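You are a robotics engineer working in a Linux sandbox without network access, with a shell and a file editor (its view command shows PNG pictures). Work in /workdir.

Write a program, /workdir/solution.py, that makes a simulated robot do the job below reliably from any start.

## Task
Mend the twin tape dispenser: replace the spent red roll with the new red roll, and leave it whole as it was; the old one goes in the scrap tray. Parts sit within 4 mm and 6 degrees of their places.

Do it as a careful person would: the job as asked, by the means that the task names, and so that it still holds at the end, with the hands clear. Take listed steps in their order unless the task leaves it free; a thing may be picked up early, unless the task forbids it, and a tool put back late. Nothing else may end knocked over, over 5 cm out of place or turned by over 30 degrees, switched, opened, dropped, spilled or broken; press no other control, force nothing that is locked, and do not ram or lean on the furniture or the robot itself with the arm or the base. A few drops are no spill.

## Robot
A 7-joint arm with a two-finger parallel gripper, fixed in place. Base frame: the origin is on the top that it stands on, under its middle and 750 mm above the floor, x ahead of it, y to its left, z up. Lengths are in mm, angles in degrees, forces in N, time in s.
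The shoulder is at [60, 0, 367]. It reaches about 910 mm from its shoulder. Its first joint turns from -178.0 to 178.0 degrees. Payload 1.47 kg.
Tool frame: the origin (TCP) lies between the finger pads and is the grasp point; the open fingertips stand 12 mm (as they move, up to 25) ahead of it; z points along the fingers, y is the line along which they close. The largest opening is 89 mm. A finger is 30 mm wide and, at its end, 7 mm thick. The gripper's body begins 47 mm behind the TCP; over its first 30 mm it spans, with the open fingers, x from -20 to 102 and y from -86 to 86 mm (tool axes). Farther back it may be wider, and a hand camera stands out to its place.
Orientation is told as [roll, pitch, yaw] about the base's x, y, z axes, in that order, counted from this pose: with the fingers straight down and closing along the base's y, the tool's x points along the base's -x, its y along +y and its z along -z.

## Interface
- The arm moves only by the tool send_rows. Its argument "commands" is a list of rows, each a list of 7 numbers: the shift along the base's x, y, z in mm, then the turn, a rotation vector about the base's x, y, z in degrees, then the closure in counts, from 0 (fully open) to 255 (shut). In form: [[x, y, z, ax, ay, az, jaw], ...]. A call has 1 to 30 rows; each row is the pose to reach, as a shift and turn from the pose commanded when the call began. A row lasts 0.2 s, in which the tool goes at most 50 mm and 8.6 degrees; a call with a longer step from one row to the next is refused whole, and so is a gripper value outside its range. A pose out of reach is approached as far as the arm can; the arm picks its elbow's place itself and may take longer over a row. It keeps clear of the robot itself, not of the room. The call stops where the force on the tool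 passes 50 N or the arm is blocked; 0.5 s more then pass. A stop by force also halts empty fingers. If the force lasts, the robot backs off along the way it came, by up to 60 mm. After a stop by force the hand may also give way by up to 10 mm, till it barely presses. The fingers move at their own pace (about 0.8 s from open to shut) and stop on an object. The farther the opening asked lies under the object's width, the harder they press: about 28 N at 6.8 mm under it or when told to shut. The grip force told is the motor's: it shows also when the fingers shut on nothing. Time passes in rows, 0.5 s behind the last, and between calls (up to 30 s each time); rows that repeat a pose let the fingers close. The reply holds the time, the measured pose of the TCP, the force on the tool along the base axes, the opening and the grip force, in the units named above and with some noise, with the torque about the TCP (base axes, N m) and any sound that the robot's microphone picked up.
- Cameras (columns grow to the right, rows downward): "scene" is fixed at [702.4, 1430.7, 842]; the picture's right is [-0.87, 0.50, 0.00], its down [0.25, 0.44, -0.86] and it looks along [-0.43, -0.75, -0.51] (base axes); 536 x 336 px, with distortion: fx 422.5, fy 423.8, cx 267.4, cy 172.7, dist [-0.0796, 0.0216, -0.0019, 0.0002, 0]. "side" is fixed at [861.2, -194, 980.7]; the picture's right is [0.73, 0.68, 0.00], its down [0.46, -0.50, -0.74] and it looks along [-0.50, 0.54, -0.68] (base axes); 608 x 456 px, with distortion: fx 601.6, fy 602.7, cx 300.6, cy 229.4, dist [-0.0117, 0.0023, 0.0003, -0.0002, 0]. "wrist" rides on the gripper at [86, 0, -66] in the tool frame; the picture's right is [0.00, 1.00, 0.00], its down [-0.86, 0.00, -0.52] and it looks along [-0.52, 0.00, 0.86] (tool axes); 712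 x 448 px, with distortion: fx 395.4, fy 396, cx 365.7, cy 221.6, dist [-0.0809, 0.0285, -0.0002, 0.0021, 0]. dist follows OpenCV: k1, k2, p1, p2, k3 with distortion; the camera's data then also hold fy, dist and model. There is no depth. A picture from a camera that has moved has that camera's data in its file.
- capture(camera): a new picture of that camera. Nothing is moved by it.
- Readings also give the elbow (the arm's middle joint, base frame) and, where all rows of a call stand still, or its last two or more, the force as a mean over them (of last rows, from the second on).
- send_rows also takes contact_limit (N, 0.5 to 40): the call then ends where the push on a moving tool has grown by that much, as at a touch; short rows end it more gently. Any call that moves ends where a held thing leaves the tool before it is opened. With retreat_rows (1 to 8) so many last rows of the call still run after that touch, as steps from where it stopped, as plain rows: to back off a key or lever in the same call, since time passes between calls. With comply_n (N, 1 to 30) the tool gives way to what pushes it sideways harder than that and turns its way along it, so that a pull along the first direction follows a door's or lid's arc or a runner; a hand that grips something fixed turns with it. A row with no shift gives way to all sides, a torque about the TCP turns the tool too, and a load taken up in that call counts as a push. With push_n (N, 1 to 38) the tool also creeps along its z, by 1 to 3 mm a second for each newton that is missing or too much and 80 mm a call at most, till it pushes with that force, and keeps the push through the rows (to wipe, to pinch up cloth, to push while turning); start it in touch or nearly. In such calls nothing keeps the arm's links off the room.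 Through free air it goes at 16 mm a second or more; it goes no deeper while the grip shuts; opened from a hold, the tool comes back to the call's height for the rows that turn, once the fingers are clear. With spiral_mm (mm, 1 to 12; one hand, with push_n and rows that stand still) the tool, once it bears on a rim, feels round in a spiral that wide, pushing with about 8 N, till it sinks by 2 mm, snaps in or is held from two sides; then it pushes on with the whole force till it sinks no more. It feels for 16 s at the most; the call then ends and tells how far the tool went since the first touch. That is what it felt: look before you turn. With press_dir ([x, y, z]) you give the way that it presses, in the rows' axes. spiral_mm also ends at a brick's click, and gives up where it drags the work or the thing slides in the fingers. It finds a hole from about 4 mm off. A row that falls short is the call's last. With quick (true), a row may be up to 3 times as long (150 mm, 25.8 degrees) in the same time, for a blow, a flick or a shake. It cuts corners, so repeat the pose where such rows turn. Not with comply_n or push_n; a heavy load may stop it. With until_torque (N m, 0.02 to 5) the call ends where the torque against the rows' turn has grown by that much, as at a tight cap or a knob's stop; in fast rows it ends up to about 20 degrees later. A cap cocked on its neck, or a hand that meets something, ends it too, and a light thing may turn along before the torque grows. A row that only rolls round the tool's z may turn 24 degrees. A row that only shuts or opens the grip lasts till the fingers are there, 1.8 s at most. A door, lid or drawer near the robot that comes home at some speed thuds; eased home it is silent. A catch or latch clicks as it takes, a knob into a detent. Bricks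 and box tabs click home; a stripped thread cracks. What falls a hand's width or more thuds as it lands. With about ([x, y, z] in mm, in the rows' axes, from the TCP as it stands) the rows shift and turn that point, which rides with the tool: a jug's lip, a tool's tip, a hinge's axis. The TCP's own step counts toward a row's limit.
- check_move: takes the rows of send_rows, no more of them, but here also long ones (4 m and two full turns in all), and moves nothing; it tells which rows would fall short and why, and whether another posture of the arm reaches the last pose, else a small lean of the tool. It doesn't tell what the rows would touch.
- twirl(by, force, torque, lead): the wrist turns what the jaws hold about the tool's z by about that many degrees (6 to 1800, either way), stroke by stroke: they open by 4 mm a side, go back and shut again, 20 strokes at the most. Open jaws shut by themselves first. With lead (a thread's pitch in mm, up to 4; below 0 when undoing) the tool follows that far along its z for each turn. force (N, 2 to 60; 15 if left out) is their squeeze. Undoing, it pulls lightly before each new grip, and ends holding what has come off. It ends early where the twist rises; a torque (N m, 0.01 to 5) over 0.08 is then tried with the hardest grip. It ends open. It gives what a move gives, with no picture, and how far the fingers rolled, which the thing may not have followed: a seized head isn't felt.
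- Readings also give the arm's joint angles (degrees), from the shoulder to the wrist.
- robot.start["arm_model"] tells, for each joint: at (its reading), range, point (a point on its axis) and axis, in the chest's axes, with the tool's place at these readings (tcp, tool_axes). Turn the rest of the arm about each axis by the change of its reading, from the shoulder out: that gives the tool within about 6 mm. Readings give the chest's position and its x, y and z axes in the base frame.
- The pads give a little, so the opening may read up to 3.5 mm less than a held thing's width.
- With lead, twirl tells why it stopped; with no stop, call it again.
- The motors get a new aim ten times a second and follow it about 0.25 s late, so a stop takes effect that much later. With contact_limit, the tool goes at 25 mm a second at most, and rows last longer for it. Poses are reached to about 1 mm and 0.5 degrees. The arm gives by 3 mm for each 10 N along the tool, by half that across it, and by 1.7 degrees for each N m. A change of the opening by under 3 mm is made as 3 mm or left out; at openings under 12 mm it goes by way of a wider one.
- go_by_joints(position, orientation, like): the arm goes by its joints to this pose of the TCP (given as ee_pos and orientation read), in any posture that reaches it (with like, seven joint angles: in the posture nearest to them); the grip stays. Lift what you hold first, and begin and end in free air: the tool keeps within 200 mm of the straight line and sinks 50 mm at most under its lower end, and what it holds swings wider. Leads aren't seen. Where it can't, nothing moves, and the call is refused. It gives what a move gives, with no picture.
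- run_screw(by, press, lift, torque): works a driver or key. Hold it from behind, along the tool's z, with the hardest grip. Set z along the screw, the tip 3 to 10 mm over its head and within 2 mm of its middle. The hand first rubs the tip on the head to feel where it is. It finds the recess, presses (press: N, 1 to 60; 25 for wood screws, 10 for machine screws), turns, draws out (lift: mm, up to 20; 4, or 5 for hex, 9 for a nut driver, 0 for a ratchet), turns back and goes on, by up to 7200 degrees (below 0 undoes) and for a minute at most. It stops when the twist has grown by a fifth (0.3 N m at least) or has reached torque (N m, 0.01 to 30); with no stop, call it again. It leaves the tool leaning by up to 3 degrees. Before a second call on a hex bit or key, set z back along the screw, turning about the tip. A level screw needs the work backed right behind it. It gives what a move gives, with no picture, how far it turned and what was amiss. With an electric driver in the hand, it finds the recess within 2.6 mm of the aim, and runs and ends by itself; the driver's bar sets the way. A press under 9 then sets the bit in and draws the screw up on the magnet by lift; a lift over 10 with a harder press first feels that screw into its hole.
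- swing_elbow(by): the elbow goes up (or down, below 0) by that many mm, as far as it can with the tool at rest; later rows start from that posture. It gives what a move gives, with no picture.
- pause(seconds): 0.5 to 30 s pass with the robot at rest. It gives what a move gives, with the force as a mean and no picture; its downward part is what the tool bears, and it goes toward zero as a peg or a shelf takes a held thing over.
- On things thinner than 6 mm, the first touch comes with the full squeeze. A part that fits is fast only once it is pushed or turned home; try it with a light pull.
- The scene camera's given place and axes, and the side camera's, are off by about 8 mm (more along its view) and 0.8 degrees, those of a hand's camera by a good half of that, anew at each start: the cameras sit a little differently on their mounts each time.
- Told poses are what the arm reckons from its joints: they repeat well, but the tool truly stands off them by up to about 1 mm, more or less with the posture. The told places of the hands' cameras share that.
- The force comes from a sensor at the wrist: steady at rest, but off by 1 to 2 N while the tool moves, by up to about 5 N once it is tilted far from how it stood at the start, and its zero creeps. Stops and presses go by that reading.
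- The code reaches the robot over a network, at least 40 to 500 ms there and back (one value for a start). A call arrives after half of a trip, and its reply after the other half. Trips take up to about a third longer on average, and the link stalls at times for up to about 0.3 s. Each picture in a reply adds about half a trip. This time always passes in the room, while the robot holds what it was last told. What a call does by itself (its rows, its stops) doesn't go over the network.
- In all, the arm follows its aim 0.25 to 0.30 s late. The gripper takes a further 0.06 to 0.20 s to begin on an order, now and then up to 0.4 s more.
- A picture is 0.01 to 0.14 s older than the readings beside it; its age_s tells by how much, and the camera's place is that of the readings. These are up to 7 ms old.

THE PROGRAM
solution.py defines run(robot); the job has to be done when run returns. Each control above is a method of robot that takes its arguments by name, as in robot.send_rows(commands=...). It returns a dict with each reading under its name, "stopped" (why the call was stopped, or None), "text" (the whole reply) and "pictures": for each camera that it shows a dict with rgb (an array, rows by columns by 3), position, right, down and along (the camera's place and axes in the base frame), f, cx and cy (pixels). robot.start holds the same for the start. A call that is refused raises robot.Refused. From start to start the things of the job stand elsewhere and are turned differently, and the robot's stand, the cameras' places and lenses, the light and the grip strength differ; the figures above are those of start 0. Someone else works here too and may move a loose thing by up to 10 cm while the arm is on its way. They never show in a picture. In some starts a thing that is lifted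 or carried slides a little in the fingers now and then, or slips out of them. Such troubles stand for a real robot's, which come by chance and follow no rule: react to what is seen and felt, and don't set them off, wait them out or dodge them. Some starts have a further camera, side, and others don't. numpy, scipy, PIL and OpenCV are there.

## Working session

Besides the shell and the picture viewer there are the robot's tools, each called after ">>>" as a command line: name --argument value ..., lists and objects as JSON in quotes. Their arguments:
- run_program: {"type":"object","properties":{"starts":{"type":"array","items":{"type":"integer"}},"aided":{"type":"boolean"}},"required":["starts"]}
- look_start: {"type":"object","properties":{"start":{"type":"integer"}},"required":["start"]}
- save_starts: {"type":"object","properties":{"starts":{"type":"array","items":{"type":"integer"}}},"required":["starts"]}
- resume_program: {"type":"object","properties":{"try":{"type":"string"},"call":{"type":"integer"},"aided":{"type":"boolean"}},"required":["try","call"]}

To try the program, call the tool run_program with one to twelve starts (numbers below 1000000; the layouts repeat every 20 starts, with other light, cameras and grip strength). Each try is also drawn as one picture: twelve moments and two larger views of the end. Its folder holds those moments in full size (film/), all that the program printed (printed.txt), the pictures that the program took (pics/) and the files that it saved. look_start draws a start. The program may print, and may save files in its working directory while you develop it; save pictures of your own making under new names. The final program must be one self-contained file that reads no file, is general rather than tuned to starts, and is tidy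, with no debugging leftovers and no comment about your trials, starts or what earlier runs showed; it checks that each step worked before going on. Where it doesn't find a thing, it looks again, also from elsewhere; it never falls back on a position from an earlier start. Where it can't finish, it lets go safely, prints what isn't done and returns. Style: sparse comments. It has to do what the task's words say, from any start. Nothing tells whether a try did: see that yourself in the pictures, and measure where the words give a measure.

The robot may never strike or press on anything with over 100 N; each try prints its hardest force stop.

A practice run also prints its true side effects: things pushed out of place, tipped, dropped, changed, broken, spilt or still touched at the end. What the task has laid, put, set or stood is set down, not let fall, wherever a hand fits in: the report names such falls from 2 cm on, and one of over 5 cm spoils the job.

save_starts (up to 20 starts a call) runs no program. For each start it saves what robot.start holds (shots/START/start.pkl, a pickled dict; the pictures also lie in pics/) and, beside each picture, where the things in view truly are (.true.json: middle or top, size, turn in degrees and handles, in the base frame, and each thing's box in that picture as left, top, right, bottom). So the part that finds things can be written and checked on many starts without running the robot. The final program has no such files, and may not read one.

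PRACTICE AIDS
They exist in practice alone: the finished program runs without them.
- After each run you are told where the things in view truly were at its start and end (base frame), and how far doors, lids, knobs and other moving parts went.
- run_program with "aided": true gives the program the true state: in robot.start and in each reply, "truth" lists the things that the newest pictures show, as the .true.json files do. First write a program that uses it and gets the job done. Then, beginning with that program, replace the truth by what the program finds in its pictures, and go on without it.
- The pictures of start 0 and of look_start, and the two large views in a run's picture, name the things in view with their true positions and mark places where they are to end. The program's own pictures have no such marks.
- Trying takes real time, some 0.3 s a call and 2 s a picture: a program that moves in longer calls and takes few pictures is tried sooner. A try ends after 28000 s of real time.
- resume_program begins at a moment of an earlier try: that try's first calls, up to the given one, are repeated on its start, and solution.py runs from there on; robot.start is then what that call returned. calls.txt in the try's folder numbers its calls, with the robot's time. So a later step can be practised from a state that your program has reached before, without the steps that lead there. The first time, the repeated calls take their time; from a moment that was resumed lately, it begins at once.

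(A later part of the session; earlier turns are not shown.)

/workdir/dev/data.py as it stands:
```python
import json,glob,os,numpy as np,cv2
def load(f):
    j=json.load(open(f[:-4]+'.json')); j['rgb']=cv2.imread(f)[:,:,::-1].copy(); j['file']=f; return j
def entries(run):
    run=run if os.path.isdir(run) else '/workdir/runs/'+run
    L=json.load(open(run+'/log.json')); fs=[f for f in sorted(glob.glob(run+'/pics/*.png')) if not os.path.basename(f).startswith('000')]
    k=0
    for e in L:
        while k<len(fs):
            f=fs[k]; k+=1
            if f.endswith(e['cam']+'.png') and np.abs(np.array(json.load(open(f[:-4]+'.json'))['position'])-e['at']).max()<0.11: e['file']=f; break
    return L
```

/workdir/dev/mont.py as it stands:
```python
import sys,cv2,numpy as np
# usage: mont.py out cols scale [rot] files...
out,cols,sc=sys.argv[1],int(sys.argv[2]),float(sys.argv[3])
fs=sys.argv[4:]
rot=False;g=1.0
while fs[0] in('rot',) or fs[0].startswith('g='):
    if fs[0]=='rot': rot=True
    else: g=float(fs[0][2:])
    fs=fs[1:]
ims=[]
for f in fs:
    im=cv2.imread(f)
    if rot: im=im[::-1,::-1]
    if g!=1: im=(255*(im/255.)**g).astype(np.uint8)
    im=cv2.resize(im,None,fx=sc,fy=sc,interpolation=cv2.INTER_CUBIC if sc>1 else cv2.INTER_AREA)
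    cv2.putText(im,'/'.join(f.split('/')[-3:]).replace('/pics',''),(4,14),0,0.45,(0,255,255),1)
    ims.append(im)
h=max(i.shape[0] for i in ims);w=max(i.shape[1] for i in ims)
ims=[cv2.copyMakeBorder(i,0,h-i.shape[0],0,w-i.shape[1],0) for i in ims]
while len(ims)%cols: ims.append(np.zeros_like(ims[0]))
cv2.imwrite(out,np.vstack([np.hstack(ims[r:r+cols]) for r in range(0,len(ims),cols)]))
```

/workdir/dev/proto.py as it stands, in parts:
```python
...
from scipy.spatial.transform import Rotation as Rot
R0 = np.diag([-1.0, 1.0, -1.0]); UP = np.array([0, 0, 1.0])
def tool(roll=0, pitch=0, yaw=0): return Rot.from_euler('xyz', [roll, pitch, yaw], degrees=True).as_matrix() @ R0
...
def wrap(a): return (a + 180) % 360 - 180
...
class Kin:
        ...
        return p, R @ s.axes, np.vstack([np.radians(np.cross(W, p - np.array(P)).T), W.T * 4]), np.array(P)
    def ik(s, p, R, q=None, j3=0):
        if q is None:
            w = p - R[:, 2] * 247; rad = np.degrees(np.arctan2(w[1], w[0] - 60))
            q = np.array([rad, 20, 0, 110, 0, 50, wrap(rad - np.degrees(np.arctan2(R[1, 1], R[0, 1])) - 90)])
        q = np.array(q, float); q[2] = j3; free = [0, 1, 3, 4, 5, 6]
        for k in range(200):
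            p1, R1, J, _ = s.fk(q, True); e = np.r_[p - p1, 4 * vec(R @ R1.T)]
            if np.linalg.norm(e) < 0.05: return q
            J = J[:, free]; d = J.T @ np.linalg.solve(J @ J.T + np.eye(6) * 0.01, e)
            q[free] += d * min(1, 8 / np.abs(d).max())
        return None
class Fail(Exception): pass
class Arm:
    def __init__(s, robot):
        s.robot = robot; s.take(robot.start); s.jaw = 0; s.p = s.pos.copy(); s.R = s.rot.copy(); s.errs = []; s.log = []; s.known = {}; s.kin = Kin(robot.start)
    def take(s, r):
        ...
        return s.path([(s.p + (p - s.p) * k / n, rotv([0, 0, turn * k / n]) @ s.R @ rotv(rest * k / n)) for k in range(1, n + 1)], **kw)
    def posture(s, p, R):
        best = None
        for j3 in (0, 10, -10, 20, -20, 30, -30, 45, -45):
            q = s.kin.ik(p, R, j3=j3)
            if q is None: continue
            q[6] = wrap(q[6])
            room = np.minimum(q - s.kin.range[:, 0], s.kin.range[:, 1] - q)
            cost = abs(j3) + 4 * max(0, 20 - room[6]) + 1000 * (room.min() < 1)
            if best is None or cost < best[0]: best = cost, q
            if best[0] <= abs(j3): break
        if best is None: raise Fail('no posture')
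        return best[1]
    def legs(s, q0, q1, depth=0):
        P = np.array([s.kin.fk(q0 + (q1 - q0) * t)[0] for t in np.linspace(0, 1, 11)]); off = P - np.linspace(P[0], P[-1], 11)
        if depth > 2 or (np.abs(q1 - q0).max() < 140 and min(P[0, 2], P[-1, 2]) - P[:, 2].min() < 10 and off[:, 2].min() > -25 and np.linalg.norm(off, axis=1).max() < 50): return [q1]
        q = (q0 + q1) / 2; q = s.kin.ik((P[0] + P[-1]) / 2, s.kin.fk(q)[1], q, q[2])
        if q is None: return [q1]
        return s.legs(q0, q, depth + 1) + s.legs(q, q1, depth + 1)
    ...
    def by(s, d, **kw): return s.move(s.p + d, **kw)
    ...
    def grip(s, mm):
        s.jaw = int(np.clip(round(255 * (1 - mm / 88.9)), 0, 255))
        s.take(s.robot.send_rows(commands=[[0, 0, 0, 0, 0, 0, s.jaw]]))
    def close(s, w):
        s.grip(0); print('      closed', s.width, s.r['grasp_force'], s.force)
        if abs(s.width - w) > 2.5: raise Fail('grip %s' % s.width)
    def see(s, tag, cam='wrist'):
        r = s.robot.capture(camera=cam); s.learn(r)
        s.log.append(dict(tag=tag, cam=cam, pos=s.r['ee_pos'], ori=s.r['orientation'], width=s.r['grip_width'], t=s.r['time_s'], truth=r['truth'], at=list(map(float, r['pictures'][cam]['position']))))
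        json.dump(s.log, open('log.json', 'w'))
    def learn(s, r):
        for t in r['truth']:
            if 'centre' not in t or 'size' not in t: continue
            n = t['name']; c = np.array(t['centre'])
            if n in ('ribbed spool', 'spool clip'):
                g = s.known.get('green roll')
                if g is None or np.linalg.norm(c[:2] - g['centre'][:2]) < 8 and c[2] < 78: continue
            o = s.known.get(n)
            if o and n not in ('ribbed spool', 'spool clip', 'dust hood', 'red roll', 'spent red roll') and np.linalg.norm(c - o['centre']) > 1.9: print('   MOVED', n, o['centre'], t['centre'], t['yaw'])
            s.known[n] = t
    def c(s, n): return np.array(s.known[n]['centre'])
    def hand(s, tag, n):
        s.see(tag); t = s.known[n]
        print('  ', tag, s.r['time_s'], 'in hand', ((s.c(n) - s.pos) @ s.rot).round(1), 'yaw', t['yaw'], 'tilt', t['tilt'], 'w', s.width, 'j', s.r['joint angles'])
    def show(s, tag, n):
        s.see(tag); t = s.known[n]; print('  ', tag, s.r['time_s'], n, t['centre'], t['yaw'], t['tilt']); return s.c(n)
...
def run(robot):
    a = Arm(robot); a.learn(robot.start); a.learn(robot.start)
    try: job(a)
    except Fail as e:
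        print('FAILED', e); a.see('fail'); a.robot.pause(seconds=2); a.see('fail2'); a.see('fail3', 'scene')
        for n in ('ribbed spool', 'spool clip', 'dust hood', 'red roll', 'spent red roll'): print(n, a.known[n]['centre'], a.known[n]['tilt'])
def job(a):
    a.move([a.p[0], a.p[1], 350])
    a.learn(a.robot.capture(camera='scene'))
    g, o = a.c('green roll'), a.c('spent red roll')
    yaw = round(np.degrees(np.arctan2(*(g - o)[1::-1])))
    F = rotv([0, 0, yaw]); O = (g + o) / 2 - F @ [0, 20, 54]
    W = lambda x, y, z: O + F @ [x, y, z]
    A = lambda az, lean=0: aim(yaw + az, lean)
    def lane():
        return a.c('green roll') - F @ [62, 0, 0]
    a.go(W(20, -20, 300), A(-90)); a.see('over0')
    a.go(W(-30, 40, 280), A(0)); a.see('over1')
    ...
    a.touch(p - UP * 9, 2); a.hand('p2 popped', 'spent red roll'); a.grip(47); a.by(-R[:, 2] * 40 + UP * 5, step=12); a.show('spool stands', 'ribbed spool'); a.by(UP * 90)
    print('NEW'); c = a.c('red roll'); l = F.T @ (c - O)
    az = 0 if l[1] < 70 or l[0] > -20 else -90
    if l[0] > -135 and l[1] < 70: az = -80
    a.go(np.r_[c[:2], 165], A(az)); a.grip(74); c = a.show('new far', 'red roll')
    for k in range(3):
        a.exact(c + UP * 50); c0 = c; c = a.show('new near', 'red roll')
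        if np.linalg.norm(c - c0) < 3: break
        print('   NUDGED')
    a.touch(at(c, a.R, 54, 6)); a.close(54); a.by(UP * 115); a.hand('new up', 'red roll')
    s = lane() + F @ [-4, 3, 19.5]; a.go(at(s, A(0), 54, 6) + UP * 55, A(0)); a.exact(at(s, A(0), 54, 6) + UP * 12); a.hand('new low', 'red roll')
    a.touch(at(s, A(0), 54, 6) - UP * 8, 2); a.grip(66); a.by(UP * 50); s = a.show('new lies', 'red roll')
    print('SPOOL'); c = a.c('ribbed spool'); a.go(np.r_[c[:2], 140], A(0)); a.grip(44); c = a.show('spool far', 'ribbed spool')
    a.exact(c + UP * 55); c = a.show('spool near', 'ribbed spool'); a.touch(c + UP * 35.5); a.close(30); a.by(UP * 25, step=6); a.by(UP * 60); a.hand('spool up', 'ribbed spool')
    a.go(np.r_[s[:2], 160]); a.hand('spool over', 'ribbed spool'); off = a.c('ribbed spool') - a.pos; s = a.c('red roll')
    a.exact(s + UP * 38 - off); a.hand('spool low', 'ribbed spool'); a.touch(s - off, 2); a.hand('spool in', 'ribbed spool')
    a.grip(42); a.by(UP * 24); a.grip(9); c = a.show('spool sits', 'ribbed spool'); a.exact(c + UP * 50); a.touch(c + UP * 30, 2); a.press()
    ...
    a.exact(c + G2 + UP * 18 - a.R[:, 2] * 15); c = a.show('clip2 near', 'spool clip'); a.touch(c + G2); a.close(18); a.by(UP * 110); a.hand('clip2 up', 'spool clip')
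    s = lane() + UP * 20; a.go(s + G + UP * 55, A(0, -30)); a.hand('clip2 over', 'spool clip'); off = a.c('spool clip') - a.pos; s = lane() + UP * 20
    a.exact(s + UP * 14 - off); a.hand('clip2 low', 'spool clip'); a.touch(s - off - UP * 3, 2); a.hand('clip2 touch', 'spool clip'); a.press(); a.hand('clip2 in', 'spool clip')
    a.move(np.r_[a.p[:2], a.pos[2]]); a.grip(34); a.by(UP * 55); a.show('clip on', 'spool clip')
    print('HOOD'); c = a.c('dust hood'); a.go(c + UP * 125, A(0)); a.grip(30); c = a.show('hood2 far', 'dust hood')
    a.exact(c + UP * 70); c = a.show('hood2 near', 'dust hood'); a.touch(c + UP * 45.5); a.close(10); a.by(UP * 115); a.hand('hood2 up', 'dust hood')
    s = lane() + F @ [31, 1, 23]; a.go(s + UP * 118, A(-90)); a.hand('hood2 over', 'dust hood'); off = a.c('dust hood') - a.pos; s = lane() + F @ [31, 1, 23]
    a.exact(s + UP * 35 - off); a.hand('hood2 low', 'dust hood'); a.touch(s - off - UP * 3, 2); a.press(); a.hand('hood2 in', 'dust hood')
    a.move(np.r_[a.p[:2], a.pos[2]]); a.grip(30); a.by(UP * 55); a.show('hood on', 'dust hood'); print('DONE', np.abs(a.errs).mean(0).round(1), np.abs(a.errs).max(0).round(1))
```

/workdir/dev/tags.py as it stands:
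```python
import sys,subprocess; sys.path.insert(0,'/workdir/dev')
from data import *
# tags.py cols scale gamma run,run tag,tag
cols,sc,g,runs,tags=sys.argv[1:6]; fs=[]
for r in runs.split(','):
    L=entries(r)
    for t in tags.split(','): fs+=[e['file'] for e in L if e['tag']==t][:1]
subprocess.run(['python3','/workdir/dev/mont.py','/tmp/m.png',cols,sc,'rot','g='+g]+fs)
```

View /workdir/runs/022_start0/film.png

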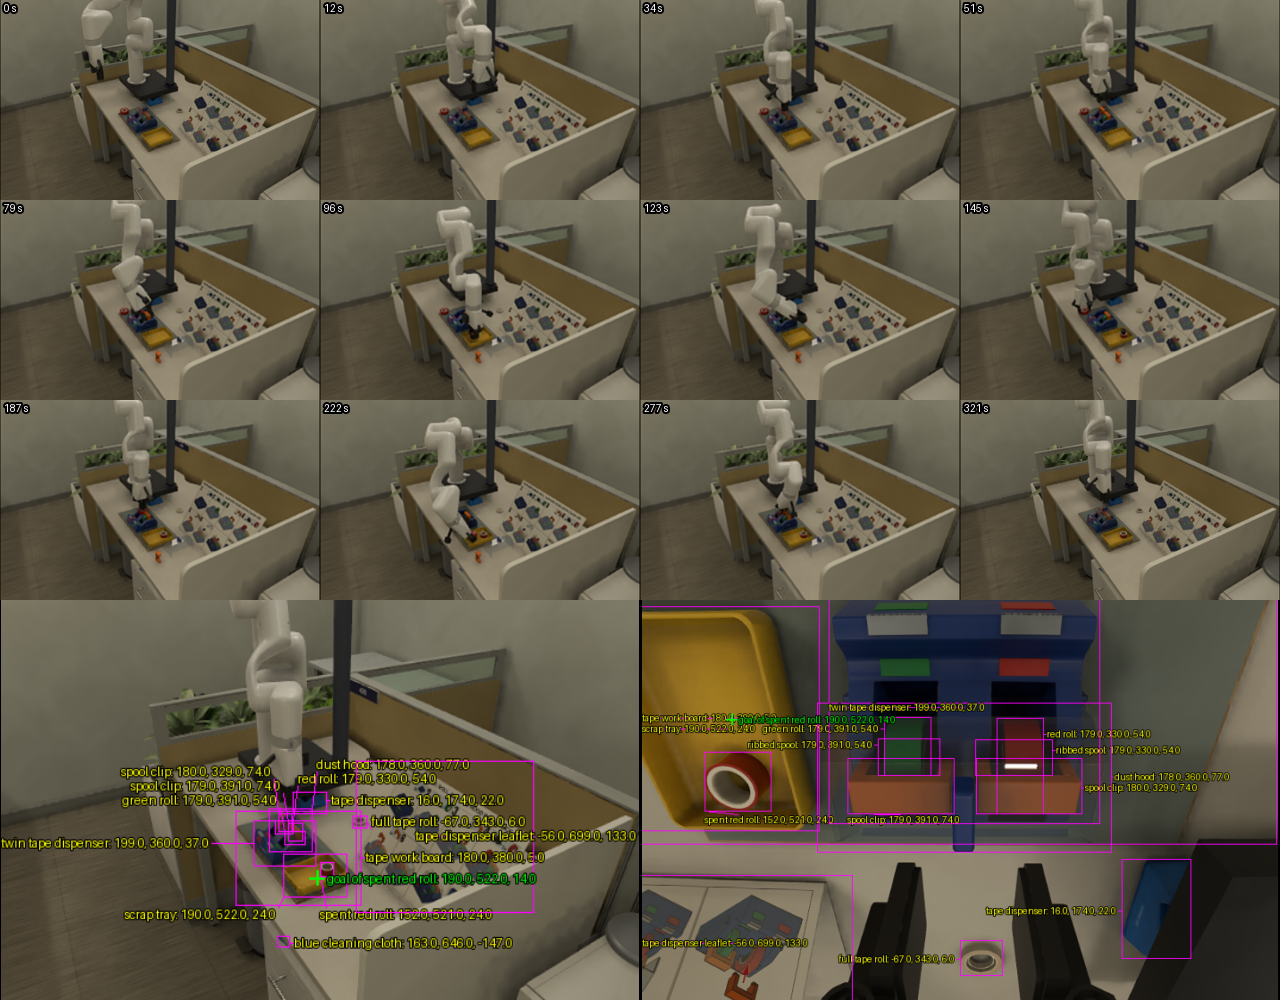

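```bash
cd /workdir && python3 - <<'E'
s=open('dev/proto.py').read()
a=s.index("    def posture(s"); b=s.index("    def legs(s")
s=s[:a]+'''    def posture(s, p, R):
        best = None
        for j3 in (0, 10, -10, 20, -20, 30, -30, 45, -45):
            for j6 in (50, -30):
                q = s.kin.ik(p, R, j3=j3, j6=j6)
                if q is None: continue
                q = wrap(q - [0, 0, 0, 90, 0, 0, 0]) + [0, 0, 0, 90, 0, 0, 0]
                room = np.minimum(q - s.kin.range[:, 0], s.kin.range[:, 1] - q)
                cost = abs(j3) + 4 * max(0, 20 - room[6]) + 2 * max(0, abs(q[4]) - 95) + 1000 * (room.min() < 1)
                if best is None or cost < best[0]: best = cost, q
                if best[0] <= abs(j3): return best[1]
        if best is None: raise Fail('no posture')
        return best[1]
'''+s[b:]
s=s.replace("def ik(s, p, R, q=None, j3=0):","def ik(s, p, R, q=None, j3=0, j6=50):").replace("q = np.array([rad, 20, 0, 110, 0, 50,","q = np.array([rad, 20, 0, 110, 0, j6,")
s=s.replace("R0 = np.diag","import builtins\ndef print(*a): builtins.print(*a, file=open('out.txt', 'a'))\nR0 = np.diag",1)
s=s.replace("print('FAILED', e);","print('FAILED', e); builtins.print('FAILED', e, a.log[-1]['tag']);")
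s=s.replace("""    a.learn(a.robot.capture(camera='scene'))
""","""    a.see('scene0', 'scene')
    if 'green roll' not in a.known or 'spent red roll' not in a.known: a.see('side0', 'side')
""")
s=s.replace("a.grip(30); a.by(UP * 55); a.show('hood on', 'dust hood');","a.grip(30); a.by(UP * 55); a.show('hood on', 'dust hood'); builtins.print('DONE');")
s=s.replace("def hand(s, tag, n):\n        s.see(tag); t = s.known[n]\n        print('  ', tag, s.r['time_s'], 'in hand', ((s.c(n) - s.pos) @ s.rot).round(1), 'yaw', t['yaw'], 'tilt', t['tilt'], 'w', s.width, 'j', s.r['joint angles'])",
"def hand(s, tag, n):\n        s.see(tag); t = s.known[n]; h = (s.c(n) - s.pos) @ s.rot\n        if s.last is not None and np.linalg.norm(h - s.last) > 3: builtins.print('SLIP', tag, s.last.round(1), h.round(1), t['tilt'], s.width)\n        s.last = h; print('  ', tag, s.r['time_s'], 'in hand', h.round(1), 'yaw', t['yaw'], 'tilt', t['tilt'], 'w', s.width, 'j', s.r['joint angles'])")
s=s.replace("s.grip(0); print('      closed'","s.grip(0); s.last = None; print('      closed'")
s=s.replace("s.errs = [];","s.last = None; s.errs = [];")
s=s.replace("print('   NUDGED')","builtins.print('   NUDGED', c0, c)")
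s=s.replace("> 1.9: print('   MOVED'","> 3.5: builtins.print('   MOVED'")
s=s.replace("        for n in ('ribbed spool', 'spool clip', 'dust hood', 'red roll', 'spent red roll'): print(n,","        for n in ('ribbed spool', 'spool clip', 'dust hood', 'red roll', 'spent red roll'):\n            if n in a.known: print(n,")
open('dev/proto.py','w').write(s)
E
cp dev/proto.py solution.py; python3 dev/tags.py 3 0.66 0.8 022_start0 "over0,over1,over2,cal0,cal1,cal2,cal3,cal4,hood near"; python3 -c "import ast;ast.parse(open('solution.py').read())"
```

```text
(no output)
```

View /tmp/m.png

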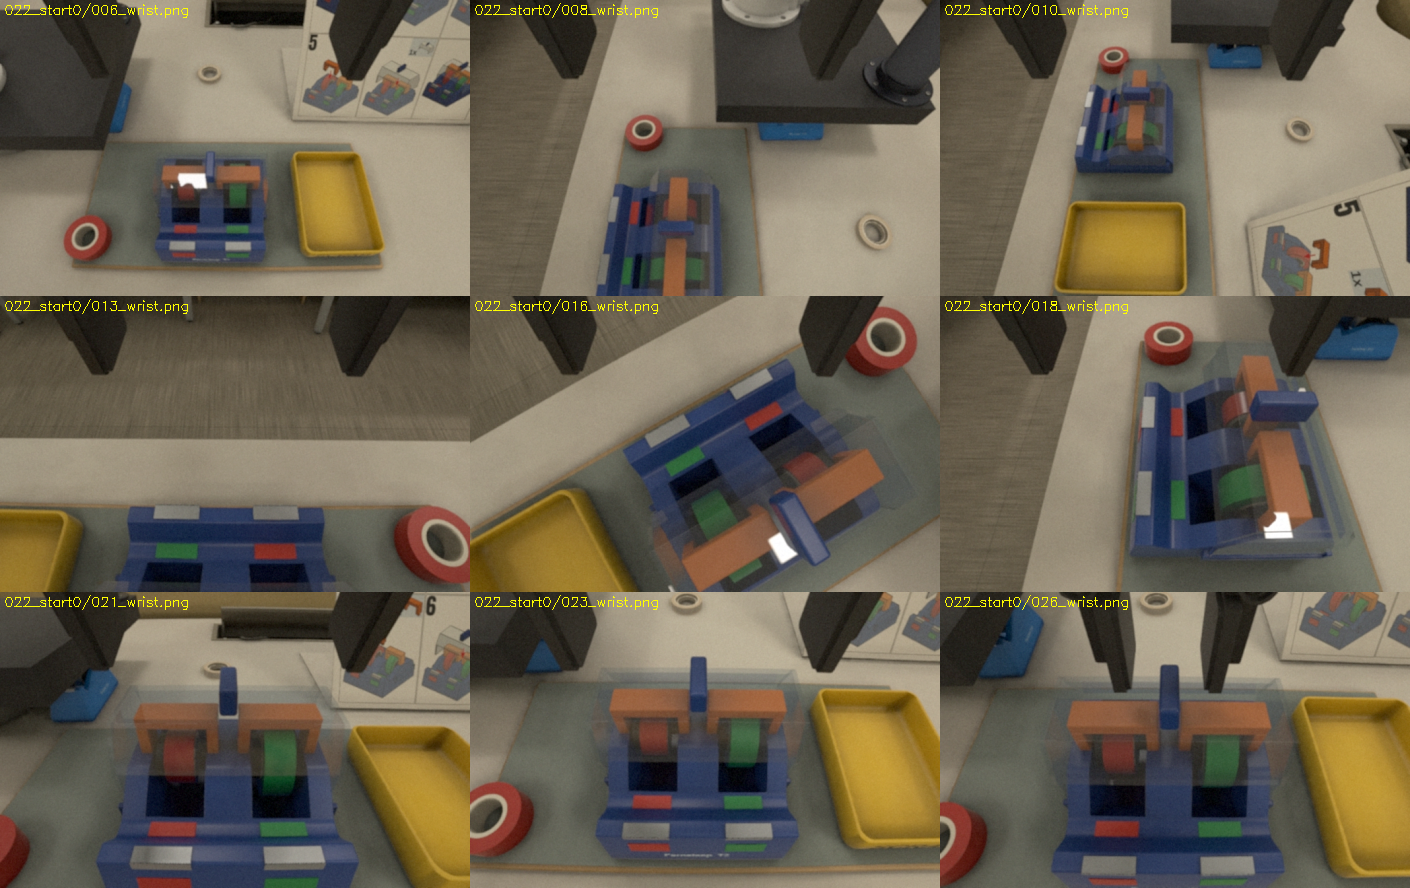

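>>> run_program --starts '[101,103,104,106,108,112,113,114,115,16]' --aided true

```text
start 101: the program ran to its end; ended at 301 s after 236 calls; force stops 0; side effects: none; picture: runs/023_start101/film.png
truly, at the start (base frame, mm): ribbed spool middle [130.0, 391.0, 54.0], turned 63.0 degrees; ribbed spool middle [130.0, 329.0, 54.0], turned 66.0 degrees; green roll middle [130.0, 391.0, 54.0], turned 63.0 degrees; spool clip middle [130.0, 391.0, 74.0], turned 90.0 degrees; red roll middle [168.0, 230.0, 20.0], turned 78.0 degrees; spool clip middle [130.0, 329.0, 74.0], turned 90.0 degrees; dust hood middle [129.0, 360.0, 77.0], turned 90.0 degrees; spent red roll middle [130.0, 329.0, 54.0], turned 66.0 degrees; scrap tray top [140.0, 522.0, 14.0], turned 90.0 degrees; twin tape dispenser middle [150.0, 360.0, 37.0], turned 90.0 degrees; tape work board middle [130.0, 380.0, 5.0], turned 90.0 degrees; scrap tray middle [140.0, 522.0, 24.0], turned 90.0 degrees
truly, at the end (base frame, mm): ribbed spool middle [129.0, 390.0, 54.0], turned 180.0 degrees; ribbed spool middle [129.0, 328.0, 54.0], turned 0.0 degrees; green roll middle [129.0, 390.0, 54.0], turned 180.0 degrees; spool clip middle [129.0, 390.0, 74.0], turned 90.0 degrees; red roll middle [129.0, 328.0, 54.0], turned 0.0 degrees; spool clip middle [129.0, 328.0, 74.0], turned 90.0 degrees; dust hood middle [128.0, 359.0, 77.0], turned 90.0 degrees; spent red roll middle [103.0, 523.0, 24.0], turned 149.0 degrees; scrap tray top [140.0, 522.0, 14.0], turned 90.0 degrees; twin tape dispenser middle [149.0, 359.0, 37.0], turned 90.0 degrees; tape work board middle [130.0, 380.0, 5.0], turned 90.0 degrees; scrap tray middle [140.0, 522.0, 24.0], turned 90.0 degrees; tape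 dispenser middle [-34.0, 174.0, 22.0], turned 91.0 degrees; full tape roll middle [-117.0, 343.0, 6.0], turned 90.0 degrees; tape dispenser leaflet middle [-146.0, 672.0, 133.0], turned 95.0 degrees; blue cleaning cloth middle [113.0, 646.0, -147.0], its own corners [[256.0, 520.0, -147.0], [242.0, 780.0, -147.0], [-21.0, 768.0, -147.0], [-7.0, 509.0, -146.0]], 100% lying open
truly, parts that move: top pedestal drawer slides from 0 (shut) to 405 (open) mm: 0 at the start, 0 to 0 on the way, 0 at the end
DONE

start 103: the program ran to its end; ended at 340 s after 236 calls; force stops 0; side effects: none; picture: runs/023_start103/film.png
truly, at the start (base frame, mm): ribbed spool middle [441.0, -230.0, 54.0], turned -30.0 degrees; ribbed spool middle [379.0, -230.0, 54.0], turned -27.0 degrees; green roll middle [441.0, -230.0, 54.0], turned -30.0 degrees; spool clip middle [441.0, -230.0, 74.0], turned 0.0 degrees; red roll middle [296.0, -156.0, 20.0], turned 178.0 degrees; spool clip middle [379.0, -230.0, 74.0], turned 0.0 degrees; dust hood middle [410.0, -229.0, 77.0], turned 0.0 degrees; spent red roll middle [379.0, -230.0, 54.0], turned -27.0 degrees; scrap tray top [572.0, -240.0, 14.0], turned 0.0 degrees; twin tape dispenser middle [410.0, -250.0, 37.0], turned 0.0 degrees; tape work board middle [430.0, -230.0, 5.0], turned 0.0 degrees; scrap tray middle [572.0, -240.0, 24.0], turned 0.0 degrees; full tape roll middle [393.0, 17.0, 6.0], turned 0.0 degrees; full tape end middle [372.0, 25.0, 6.0], turned 152.0 degrees; tape dispenser leaflet middle [692.0, -9.0, 133.0], turned 2.0 degrees; tape spool middle [224.0, -52.0, 33.0], turned 28.0 degrees
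truly, at the end (base frame, mm): ribbed spool middle [441.0, -229.0, 54.0], turned 88.0 degrees; ribbed spool middle [378.0, -229.0, 54.0], turned 89.0 degrees; green roll middle [441.0, -229.0, 54.0], turned 88.0 degrees; spool clip middle [441.0, -229.0, 74.0], turned 0.0 degrees; red roll middle [378.0, -229.0, 54.0], turned 90.0 degrees; spool clip middle [379.0, -229.0, 74.0], turned 0.0 degrees; dust hood middle [410.0, -228.0, 77.0], turned 0.0 degrees; spent red roll middle [572.0, -201.0, 24.0], turned 59.0 degrees; scrap tray top [572.0, -240.0, 14.0], turned 0.0 degrees; twin tape dispenser middle [410.0, -249.0, 37.0], turned 0.0 degrees; tape work board middle [430.0, -230.0, 5.0], turned 0.0 degrees; scrap tray middle [572.0, -240.0, 24.0], turned 0.0 degrees; tape spool middle [224.0, -52.0, 33.0], turned 28.0 degrees; tape dispenser middle [224.0, -66.0, 22.0], turned 1.0 degrees; nearly used-up tape roll middle [221.0, -52.0, 33.0], turned 16.0 degrees; nearly used-up tape end middle [221.0, -63.0, 18.0], turned -179.0 degrees
truly, parts that move: top pedestal drawer slides from 0 (shut) to 405 (open) mm: 0 at the start, 0 to 0 on the way, 0 at the end
SLIP face over [ 0.8  0.1 41.9] [-1.  -0.9 48.1] 90 18.7
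SLIP hood2 over [-0.1 -0.7 45.7] [-0.7 -0.7 49.9] 1 9.9
DONE

start 104: the program ran to its end; ended at 348 s after 240 calls; force stops 0; side effects: none; picture: runs/023_start104/film.png
truly, at the start (base frame, mm): green roll middle [230.0, 441.0, 54.0], turned 65.0 degrees; spool clip middle [230.0, 441.0, 74.0], turned 90.0 degrees; red roll middle [132.0, 370.0, 18.0], turned 4.0 degrees; spool clip middle [230.0, 379.0, 74.0], turned 90.0 degrees; dust hood middle [229.0, 410.0, 77.0], turned 90.0 degrees; spent red roll middle [230.0, 379.0, 54.0], turned 66.0 degrees; scrap tray top [240.0, 572.0, 14.0], turned 90.0 degrees; twin tape dispenser middle [250.0, 410.0, 37.0], turned 90.0 degrees; tape work board middle [230.0, 430.0, 5.0], turned 90.0 degrees; scrap tray middle [240.0, 572.0, 24.0], turned 90.0 degrees
truly, at the end (base frame, mm): ribbed spool middle [229.0, 441.0, 54.0], turned 179.0 degrees; ribbed spool middle [229.0, 379.0, 54.0], turned 0.0 degrees; green roll middle [229.0, 441.0, 54.0], turned 179.0 degrees; spool clip middle [229.0, 441.0, 74.0], turned 90.0 degrees; red roll middle [229.0, 379.0, 54.0], turned -180.0 degrees; spool clip middle [229.0, 379.0, 74.0], turned 90.0 degrees; dust hood middle [228.0, 410.0, 77.0], turned 90.0 degrees; spent red roll middle [203.0, 571.0, 24.0], turned 148.0 degrees; scrap tray top [240.0, 573.0, 14.0], turned 90.0 degrees; twin tape dispenser middle [249.0, 410.0, 37.0], turned 90.0 degrees; tape work board middle [230.0, 430.0, 5.0], turned 90.0 degrees; scrap tray middle [240.0, 573.0, 24.0], turned 90.0 degrees; tape spool middle [51.0, 224.0, 33.0], turned 118.0 degrees; tape dispenser middle [66.0, 224.0, 22.0], turned 91.0 degrees; nearly used-up tape roll middle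 [51.0, 221.0, 33.0], turned 106.0 degrees; full tape roll middle [-17.0, 393.0, 6.0], turned 90.0 degrees
truly, parts that move: top pedestal drawer slides from 0 (shut) to 405 (open) mm: 0 at the start, 0 to 0 on the way, 0 at the end
DONE

start 106: the program ran to its end; ended at 288 s after 235 calls; force stops 0; side effects: none; picture: runs/023_start106/film.png
truly, at the start (base frame, mm): ribbed spool middle [441.0, -30.0, 54.0], turned -26.0 degrees; ribbed spool middle [379.0, -30.0, 54.0], turned -23.0 degrees; green roll middle [441.0, -30.0, 54.0], turned -26.0 degrees; spool clip middle [441.0, -30.0, 74.0], turned 0.0 degrees; red roll middle [295.0, -97.0, 20.0], turned 78.0 degrees; spool clip middle [379.0, -30.0, 74.0], turned 0.0 degrees; dust hood middle [410.0, -29.0, 77.0], turned 0.0 degrees; spent red roll middle [379.0, -30.0, 54.0], turned -23.0 degrees; scrap tray top [572.0, -40.0, 14.0], turned 0.0 degrees; twin tape dispenser middle [410.0, -50.0, 37.0], turned 0.0 degrees; tape work board middle [430.0, -30.0, 5.0], turned 0.0 degrees; scrap tray middle [572.0, -40.0, 24.0], turned 0.0 degrees
truly, at the end (base frame, mm): ribbed spool middle [441.0, -30.0, 54.0], turned 89.0 degrees; ribbed spool middle [380.0, -30.0, 54.0], turned -90.0 degrees; green roll middle [441.0, -30.0, 54.0], turned 89.0 degrees; spool clip middle [441.0, -30.0, 74.0], turned 0.0 degrees; red roll middle [380.0, -30.0, 54.0], turned -90.0 degrees; spool clip middle [379.0, -30.0, 74.0], turned 0.0 degrees; dust hood middle [410.0, -29.0, 77.0], turned 0.0 degrees; spent red roll middle [572.0, -1.0, 24.0], turned 57.0 degrees; scrap tray top [572.0, -40.0, 14.0], turned 0.0 degrees; twin tape dispenser middle [410.0, -50.0, 37.0], turned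 0.0 degrees; tape work board middle [430.0, -30.0, 5.0], turned 0.0 degrees; scrap tray middle [572.0, -40.0, 24.0], turned 0.0 degrees; tape spool middle [224.0, 148.0, 33.0], turned 28.0 degrees; tape dispenser middle [224.0, 134.0, 22.0], turned 1.0 degrees; nearly used-up tape roll middle [221.0, 148.0, 33.0], turned 16.0 degrees; nearly used-up tape end middle [221.0, 137.0, 18.0], turned -179.0 degrees
truly, parts that move: top pedestal drawer slides from 0 (shut) to 405 (open) mm: 0 at the start, 0 to 0 on the way, 0 at the end
DONE

start 108: the program ran to its end; ended at 148 s after 129 calls; force stops 0; side effects: red lane spool is still touched; picture: runs/023_start108/film.png
truly, at the start (base frame, mm): ribbed spool middle [391.0, 20.0, 54.0], turned -25.0 degrees; ribbed spool middle [329.0, 20.0, 54.0], turned -24.0 degrees; green roll middle [391.0, 20.0, 54.0], turned -25.0 degrees; spool clip middle [391.0, 20.0, 74.0], turned 0.0 degrees; red roll middle [263.0, 123.0, 17.0], turned 114.0 degrees; spool clip middle [329.0, 20.0, 74.0], turned 0.0 degrees; dust hood middle [360.0, 21.0, 77.0], turned 0.0 degrees; spent red roll middle [329.0, 20.0, 54.0], turned -24.0 degrees; scrap tray top [522.0, 10.0, 14.0], turned 0.0 degrees; full tape roll middle [343.0, 267.0, 6.0], turned 0.0 degrees; twin tape dispenser middle [360.0, 0.0, 37.0], turned 0.0 degrees; tape dispenser leaflet middle [698.0, 255.0, 133.0], turned 5.0 degrees; tape work board middle [380.0, 20.0, 5.0], turned 0.0 degrees; tape spool middle [174.0, 198.0, 33.0], turned 28.0 degrees; scrap tray middle [522.0, 10.0, 24.0], turned 0.0 degrees; nearly used-up tape roll middle [171.0, 198.0, 33.0], turned 16.0 degrees
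truly, at the end (base frame, mm): ribbed spool middle [391.0, 20.0, 54.0], turned -73.0 degrees; ribbed spool middle [528.0, 47.0, 36.0], turned 35.0 degrees; green roll middle [391.0, 20.0, 54.0], turned -73.0 degrees; spool clip middle [391.0, 20.0, 74.0], turned 0.0 degrees; red roll middle [331.0, 24.0, 74.0], turned -155.0 degrees; spool clip middle [660.0, -59.0, 25.0], turned -180.0 degrees; dust hood middle [635.0, 71.0, 35.0], turned 90.0 degrees; spent red roll middle [528.0, 48.0, 23.0], turned 35.0 degrees; scrap tray top [522.0, 10.0, 14.0], turned 0.0 degrees; scrap tray middle [522.0, 10.0, 24.0], turned 0.0 degrees; tape work board middle [380.0, 20.0, 5.0], turned 0.0 degrees; twin tape dispenser middle [360.0, 0.0, 37.0], turned 0.0 degrees; blue cleaning cloth middle [646.0, 37.0, -147.0], its own corners [[520.0, -106.0, -147.0], [779.0, -92.0, -147.0], [768.0, 171.0, -147.0], [509.0, 156.0, -146.0]], 100% lying open; tape dispenser leaflet middle [698.0, 255.0, 133.0], turned 5.0 degrees; full tape roll middle [343.0, 267.0, 6.0], turned 0.0 degrees; top pedestal drawer middle [645.0, 65.0, -246.0], slid to 0.0 (shut 0.0, open 405.0)
truly, parts that move: top pedestal drawer slides from 0 (shut) to 405 (open) mm: 0 at the start, 0 to 0 on the way, 0 at the end
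FAILED grip 19.1 spool near

start 112: the program ran to its end; ended at 291 s after 245 calls; force stops 0; side effects: none; picture: runs/023_start112/film.png
truly, at the start (base frame, mm): green roll middle [230.0, 441.0, 54.0], turned 67.0 degrees; spool clip middle [230.0, 441.0, 74.0], turned 90.0 degrees; red roll middle [267.0, 220.0, 16.0], turned 86.0 degrees; spool clip middle [230.0, 379.0, 74.0], turned 90.0 degrees; dust hood middle [229.0, 410.0, 77.0], turned 90.0 degrees; spent red roll middle [230.0, 379.0, 54.0], turned 68.0 degrees; scrap tray top [240.0, 572.0, 14.0], turned 90.0 degrees; twin tape dispenser middle [250.0, 410.0, 37.0], turned 90.0 degrees
truly, at the end (base frame, mm): ribbed spool middle [229.0, 440.0, 54.0], turned 174.0 degrees; ribbed spool middle [229.0, 378.0, 54.0], turned 0.0 degrees; green roll middle [229.0, 440.0, 54.0], turned 174.0 degrees; spool clip middle [229.0, 440.0, 74.0], turned 90.0 degrees; red roll middle [229.0, 378.0, 54.0], turned -180.0 degrees; spool clip middle [229.0, 378.0, 74.0], turned 90.0 degrees; dust hood middle [228.0, 409.0, 77.0], turned 90.0 degrees; spent red roll middle [205.0, 571.0, 24.0], turned 149.0 degrees; scrap tray top [240.0, 572.0, 14.0], turned 90.0 degrees; twin tape dispenser middle [249.0, 409.0, 37.0], turned 90.0 degrees; tape work board middle [230.0, 430.0, 5.0], turned 90.0 degrees; scrap tray middle [240.0, 572.0, 24.0], turned 90.0 degrees; tape spool middle [51.0, 224.0, 33.0], turned 118.0 degrees; tape dispenser middle [66.0, 224.0, 22.0], turned 91.0 degrees; nearly used-up tape roll middle [51.0, 221.0, 33.0], turned 106.0 degrees; full tape roll middle [-17.0, 393.0, 6.0], turned 90.0 degrees
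truly, parts that move: top pedestal drawer slides from 0 (shut) to 405 (open) mm: 0 at the start, 0 to 0 on the way, 0 at the end; cable hatch flap turns from 0 (shut) to 100 (open) degrees: 37 at the start, 37 to 37 on the way, 37 at the end
DONE

start 113: the program ran to its end; ended at 135 s after 114 calls; force stops 0; side effects: none; picture: runs/023_start113/film.png
truly, at the start (base frame, mm): green roll middle [230.0, 391.0, 54.0], turned 67.0 degrees; spool clip middle [230.0, 391.0, 74.0], turned 90.0 degrees; red roll middle [215.0, 168.0, 16.0], turned -87.0 degrees; spool clip middle [230.0, 329.0, 74.0], turned 90.0 degrees; dust hood middle [229.0, 360.0, 77.0], turned 90.0 degrees; spent red roll middle [230.0, 329.0, 54.0], turned 67.0 degrees; scrap tray top [240.0, 522.0, 14.0], turned 90.0 degrees; twin tape dispenser middle [250.0, 360.0, 37.0], turned 90.0 degrees; tape work board middle [230.0, 380.0, 5.0], turned 90.0 degrees
truly, at the end (base frame, mm): ribbed spool middle [204.0, 521.0, 38.0], turned 148.0 degrees; green roll middle [228.0, 389.0, 54.0], turned 179.0 degrees; spool clip middle [228.0, 390.0, 74.0], turned 91.0 degrees; red roll middle [215.0, 168.0, 16.0], turned -87.0 degrees; spool clip middle [310.0, 660.0, 25.0], turned -90.0 degrees; dust hood middle [180.0, 635.0, 35.0], turned 180.0 degrees; spent red roll middle [203.0, 521.0, 24.0], turned 148.0 degrees; scrap tray top [240.0, 522.0, 14.0], turned 90.0 degrees; tape dispenser middle [66.0, 174.0, 22.0], turned 91.0 degrees; twin tape dispenser middle [249.0, 359.0, 37.0], turned 91.0 degrees; tape work board middle [230.0, 380.0, 5.0], turned 90.0 degrees; full tape roll middle [-17.0, 343.0, 6.0], turned 90.0 degrees; scrap tray middle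 [240.0, 522.0, 24.0], turned 90.0 degrees
truly, parts that move: top pedestal drawer slides from 0 (shut) to 405 (open) mm: 0 at the start, 0 to 0 on the way, 0 at the end; cable hatch flap turns from 0 (shut) to 100 (open) degrees: 37 at the start, 37 to 37 on the way, 37 at the end
FAILED reach new near

start 114: the program ran to its end; ended at 293 s after 245 calls; force stops 0; side effects: twin hood is still touched; picture: runs/023_start114/film.png
truly, at the start (base frame, mm): ribbed spool middle [230.0, 441.0, 54.0], turned 63.0 degrees; ribbed spool middle [230.0, 379.0, 54.0], turned 66.0 degrees; green roll middle [230.0, 441.0, 54.0], turned 63.0 degrees; spool clip middle [230.0, 441.0, 74.0], turned 90.0 degrees; red roll middle [264.0, 238.0, 20.0], turned -2.0 degrees; spool clip middle [230.0, 379.0, 74.0], turned 90.0 degrees; dust hood middle [229.0, 410.0, 77.0], turned 90.0 degrees; spent red roll middle [230.0, 379.0, 54.0], turned 66.0 degrees; scrap tray top [240.0, 572.0, 14.0], turned 90.0 degrees; twin tape dispenser middle [250.0, 410.0, 37.0], turned 90.0 degrees; tape work board middle [230.0, 430.0, 5.0], turned 90.0 degrees
truly, at the end (base frame, mm): ribbed spool middle [230.0, 441.0, 54.0], turned 174.0 degrees; ribbed spool middle [230.0, 379.0, 54.0], turned 0.0 degrees; green roll middle [230.0, 441.0, 54.0], turned 174.0 degrees; spool clip middle [230.0, 442.0, 74.0], turned 90.0 degrees; red roll middle [230.0, 379.0, 54.0], turned -180.0 degrees; spool clip middle [230.0, 380.0, 74.0], turned 90.0 degrees; dust hood middle [229.0, 410.0, 77.0], turned 90.0 degrees; spent red roll middle [206.0, 570.0, 24.0], turned 150.0 degrees; scrap tray top [240.0, 573.0, 14.0], turned 90.0 degrees; twin tape dispenser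 middle [250.0, 411.0, 37.0], turned 90.0 degrees; tape work board middle [230.0, 431.0, 5.0], turned 90.0 degrees; scrap tray middle [240.0, 573.0, 24.0], turned 90.0 degrees; tape dispenser middle [66.0, 224.0, 22.0], turned 91.0 degrees; tape spool middle [52.0, 224.0, 33.0], turned 118.0 degrees; full tape roll middle [-17.0, 393.0, 6.0], turned 90.0 degrees; nearly used-up tape roll middle [52.0, 221.0, 33.0], turned 106.0 degrees
truly, parts that move: top pedestal drawer slides from 0 (shut) to 405 (open) mm: 0 at the start, 0 to 0 on the way, 0 at the end
FAILED press hood2 low

start 115: the program ran to its end; ended at 192 s after 133 calls; force stops 0; side effects: red lane spool is still touched; picture: runs/023_start115/film.png
truly, at the start (base frame, mm): ribbed spool middle [230.0, 441.0, 54.0], turned 65.0 degrees; ribbed spool middle [230.0, 379.0, 54.0], turned 65.0 degrees; green roll middle [230.0, 441.0, 54.0], turned 65.0 degrees; spool clip middle [230.0, 441.0, 74.0], turned 90.0 degrees; red roll middle [132.0, 435.0, 18.0], turned 38.0 degrees; spool clip middle [230.0, 379.0, 74.0], turned 90.0 degrees; dust hood middle [229.0, 410.0, 77.0], turned 90.0 degrees; spent red roll middle [230.0, 379.0, 54.0], turned 65.0 degrees; scrap tray top [240.0, 572.0, 14.0], turned 90.0 degrees; tape spool middle [51.0, 224.0, 33.0], turned 118.0 degrees; nearly used-up tape roll middle [51.0, 221.0, 33.0], turned 106.0 degrees; full tape roll middle [-17.0, 393.0, 6.0], turned 90.0 degrees; tape dispenser middle [66.0, 224.0, 22.0], turned 91.0 degrees; twin tape dispenser middle [250.0, 410.0, 37.0], turned 90.0 degrees; tape work board middle [230.0, 430.0, 5.0], turned 90.0 degrees; scrap tray middle [240.0, 572.0, 24.0], turned 90.0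 degrees
truly, at the end (base frame, mm): ribbed spool middle [229.0, 441.0, 54.0], turned 177.0 degrees; ribbed spool middle [203.0, 573.0, 36.0], turned 143.0 degrees; green roll middle [229.0, 441.0, 54.0], turned 177.0 degrees; spool clip middle [229.0, 441.0, 74.0], turned 90.0 degrees; red roll middle [227.0, 375.0, 74.0], turned 38.0 degrees; spool clip middle [310.0, 711.0, 25.0], turned -90.0 degrees; dust hood middle [180.0, 685.0, 35.0], turned 180.0 degrees; spent red roll middle [202.0, 573.0, 23.0], turned 147.0 degrees; scrap tray top [240.0, 572.0, 14.0], turned 90.0 degrees; scrap tray middle [240.0, 572.0, 24.0], turned 90.0 degrees; tape work board middle [230.0, 430.0, 5.0], turned 90.0 degrees; twin tape dispenser middle [250.0, 410.0, 37.0], turned 90.0 degrees; full tape roll middle [-17.0, 393.0, 6.0], turned 90.0 degrees; tape dispenser leaflet middle [-41.0, 758.0, 133.0], turned 93.0 degrees; top pedestal drawer middle [185.0, 695.0, -246.0], slid to 0.0 (shut 0.0, open 405.0); tape dispenser middle [66.0, 224.0, 22.0], turned 91.0 degrees
truly, parts that move: top pedestal drawer slides from 0 (shut) to 405 (open) mm: 0 at the start, 0 to 0 on the way, 0 at the end; cable hatch flap turns from 0 (shut) to 100 (open) degrees: 37 at the start, 37 to 37 on the way, 37 at the end
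   NUDGED [132. 435.  18.] [ 76. 436.  10.]
FAILED grip 20.8 spool near

start 16: the program ran to its end; ended at 148 s after 113 calls; force stops 0; side effects: none; picture: runs/023_start16/film.png
truly, at the start (base frame, mm): ribbed spool middle [130.0, 379.0, 54.0], turned 64.0 degrees; green roll middle [130.0, 441.0, 54.0], turned 61.0 degrees; spool clip middle [130.0, 441.0, 74.0], turned 90.0 degrees; red roll middle [100.0, 286.0, 20.0], turned -3.0 degrees; spool clip middle [130.0, 379.0, 74.0], turned 90.0 degrees; dust hood middle [129.0, 410.0, 77.0], turned 90.0 degrees; spent red roll middle [130.0, 379.0, 54.0], turned 64.0 degrees; scrap tray top [140.0, 572.0, 14.0], turned 90.0 degrees; twin tape dispenser middle [150.0, 410.0, 37.0], turned 90.0 degrees; tape work board middle [130.0, 430.0, 5.0], turned 90.0 degrees; tape spool middle [-49.0, 224.0, 33.0], turned 118.0 degrees; nearly used-up tape roll middle [-49.0, 221.0, 33.0], turned 106.0 degrees; tape dispenser middle [-34.0, 224.0, 22.0], turned 91.0 degrees; scrap tray middle [140.0, 572.0, 24.0], turned 90.0 degrees
truly, at the end (base frame, mm): ribbed spool middle [103.0, 571.0, 38.0], turned 149.0 degrees; green roll middle [130.0, 441.0, 54.0], turned 177.0 degrees; spool clip middle [130.0, 441.0, 74.0], turned 90.0 degrees; red roll middle [100.0, 286.0, 20.0], turned -3.0 degrees; spool clip middle [210.0, 710.0, 25.0], turned -90.0 degrees; dust hood middle [80.0, 685.0, 35.0], turned 180.0 degrees; spent red roll middle [104.0, 571.0, 24.0], turned 149.0 degrees; scrap tray top [140.0, 572.0, 14.0], turned 90.0 degrees; twin tape dispenser middle [150.0, 410.0, 37.0], turned 90.0 degrees; tape dispenser middle [-34.0, 224.0, 22.0], turned 91.0 degrees; tape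 work board middle [130.0, 430.0, 5.0], turned 90.0 degrees; tape spool middle [-49.0, 224.0, 33.0], turned 118.0 degrees; nearly used-up tape roll middle [-49.0, 221.0, 33.0], turned 106.0 degrees; full tape roll middle [-117.0, 393.0, 6.0], turned 90.0 degrees; scrap tray middle [140.0, 572.0, 24.0], turned 90.0 degrees
truly, parts that move: top pedestal drawer slides from 0 (shut) to 405 (open) mm: 0 at the start, 0 to 0 on the way, 0 at the end; cable hatch flap turns from 0 (shut) to 100 (open) degrees: 37 at the start, 37 to 37 on the way, 37 at the end
FAILED reach new near
```

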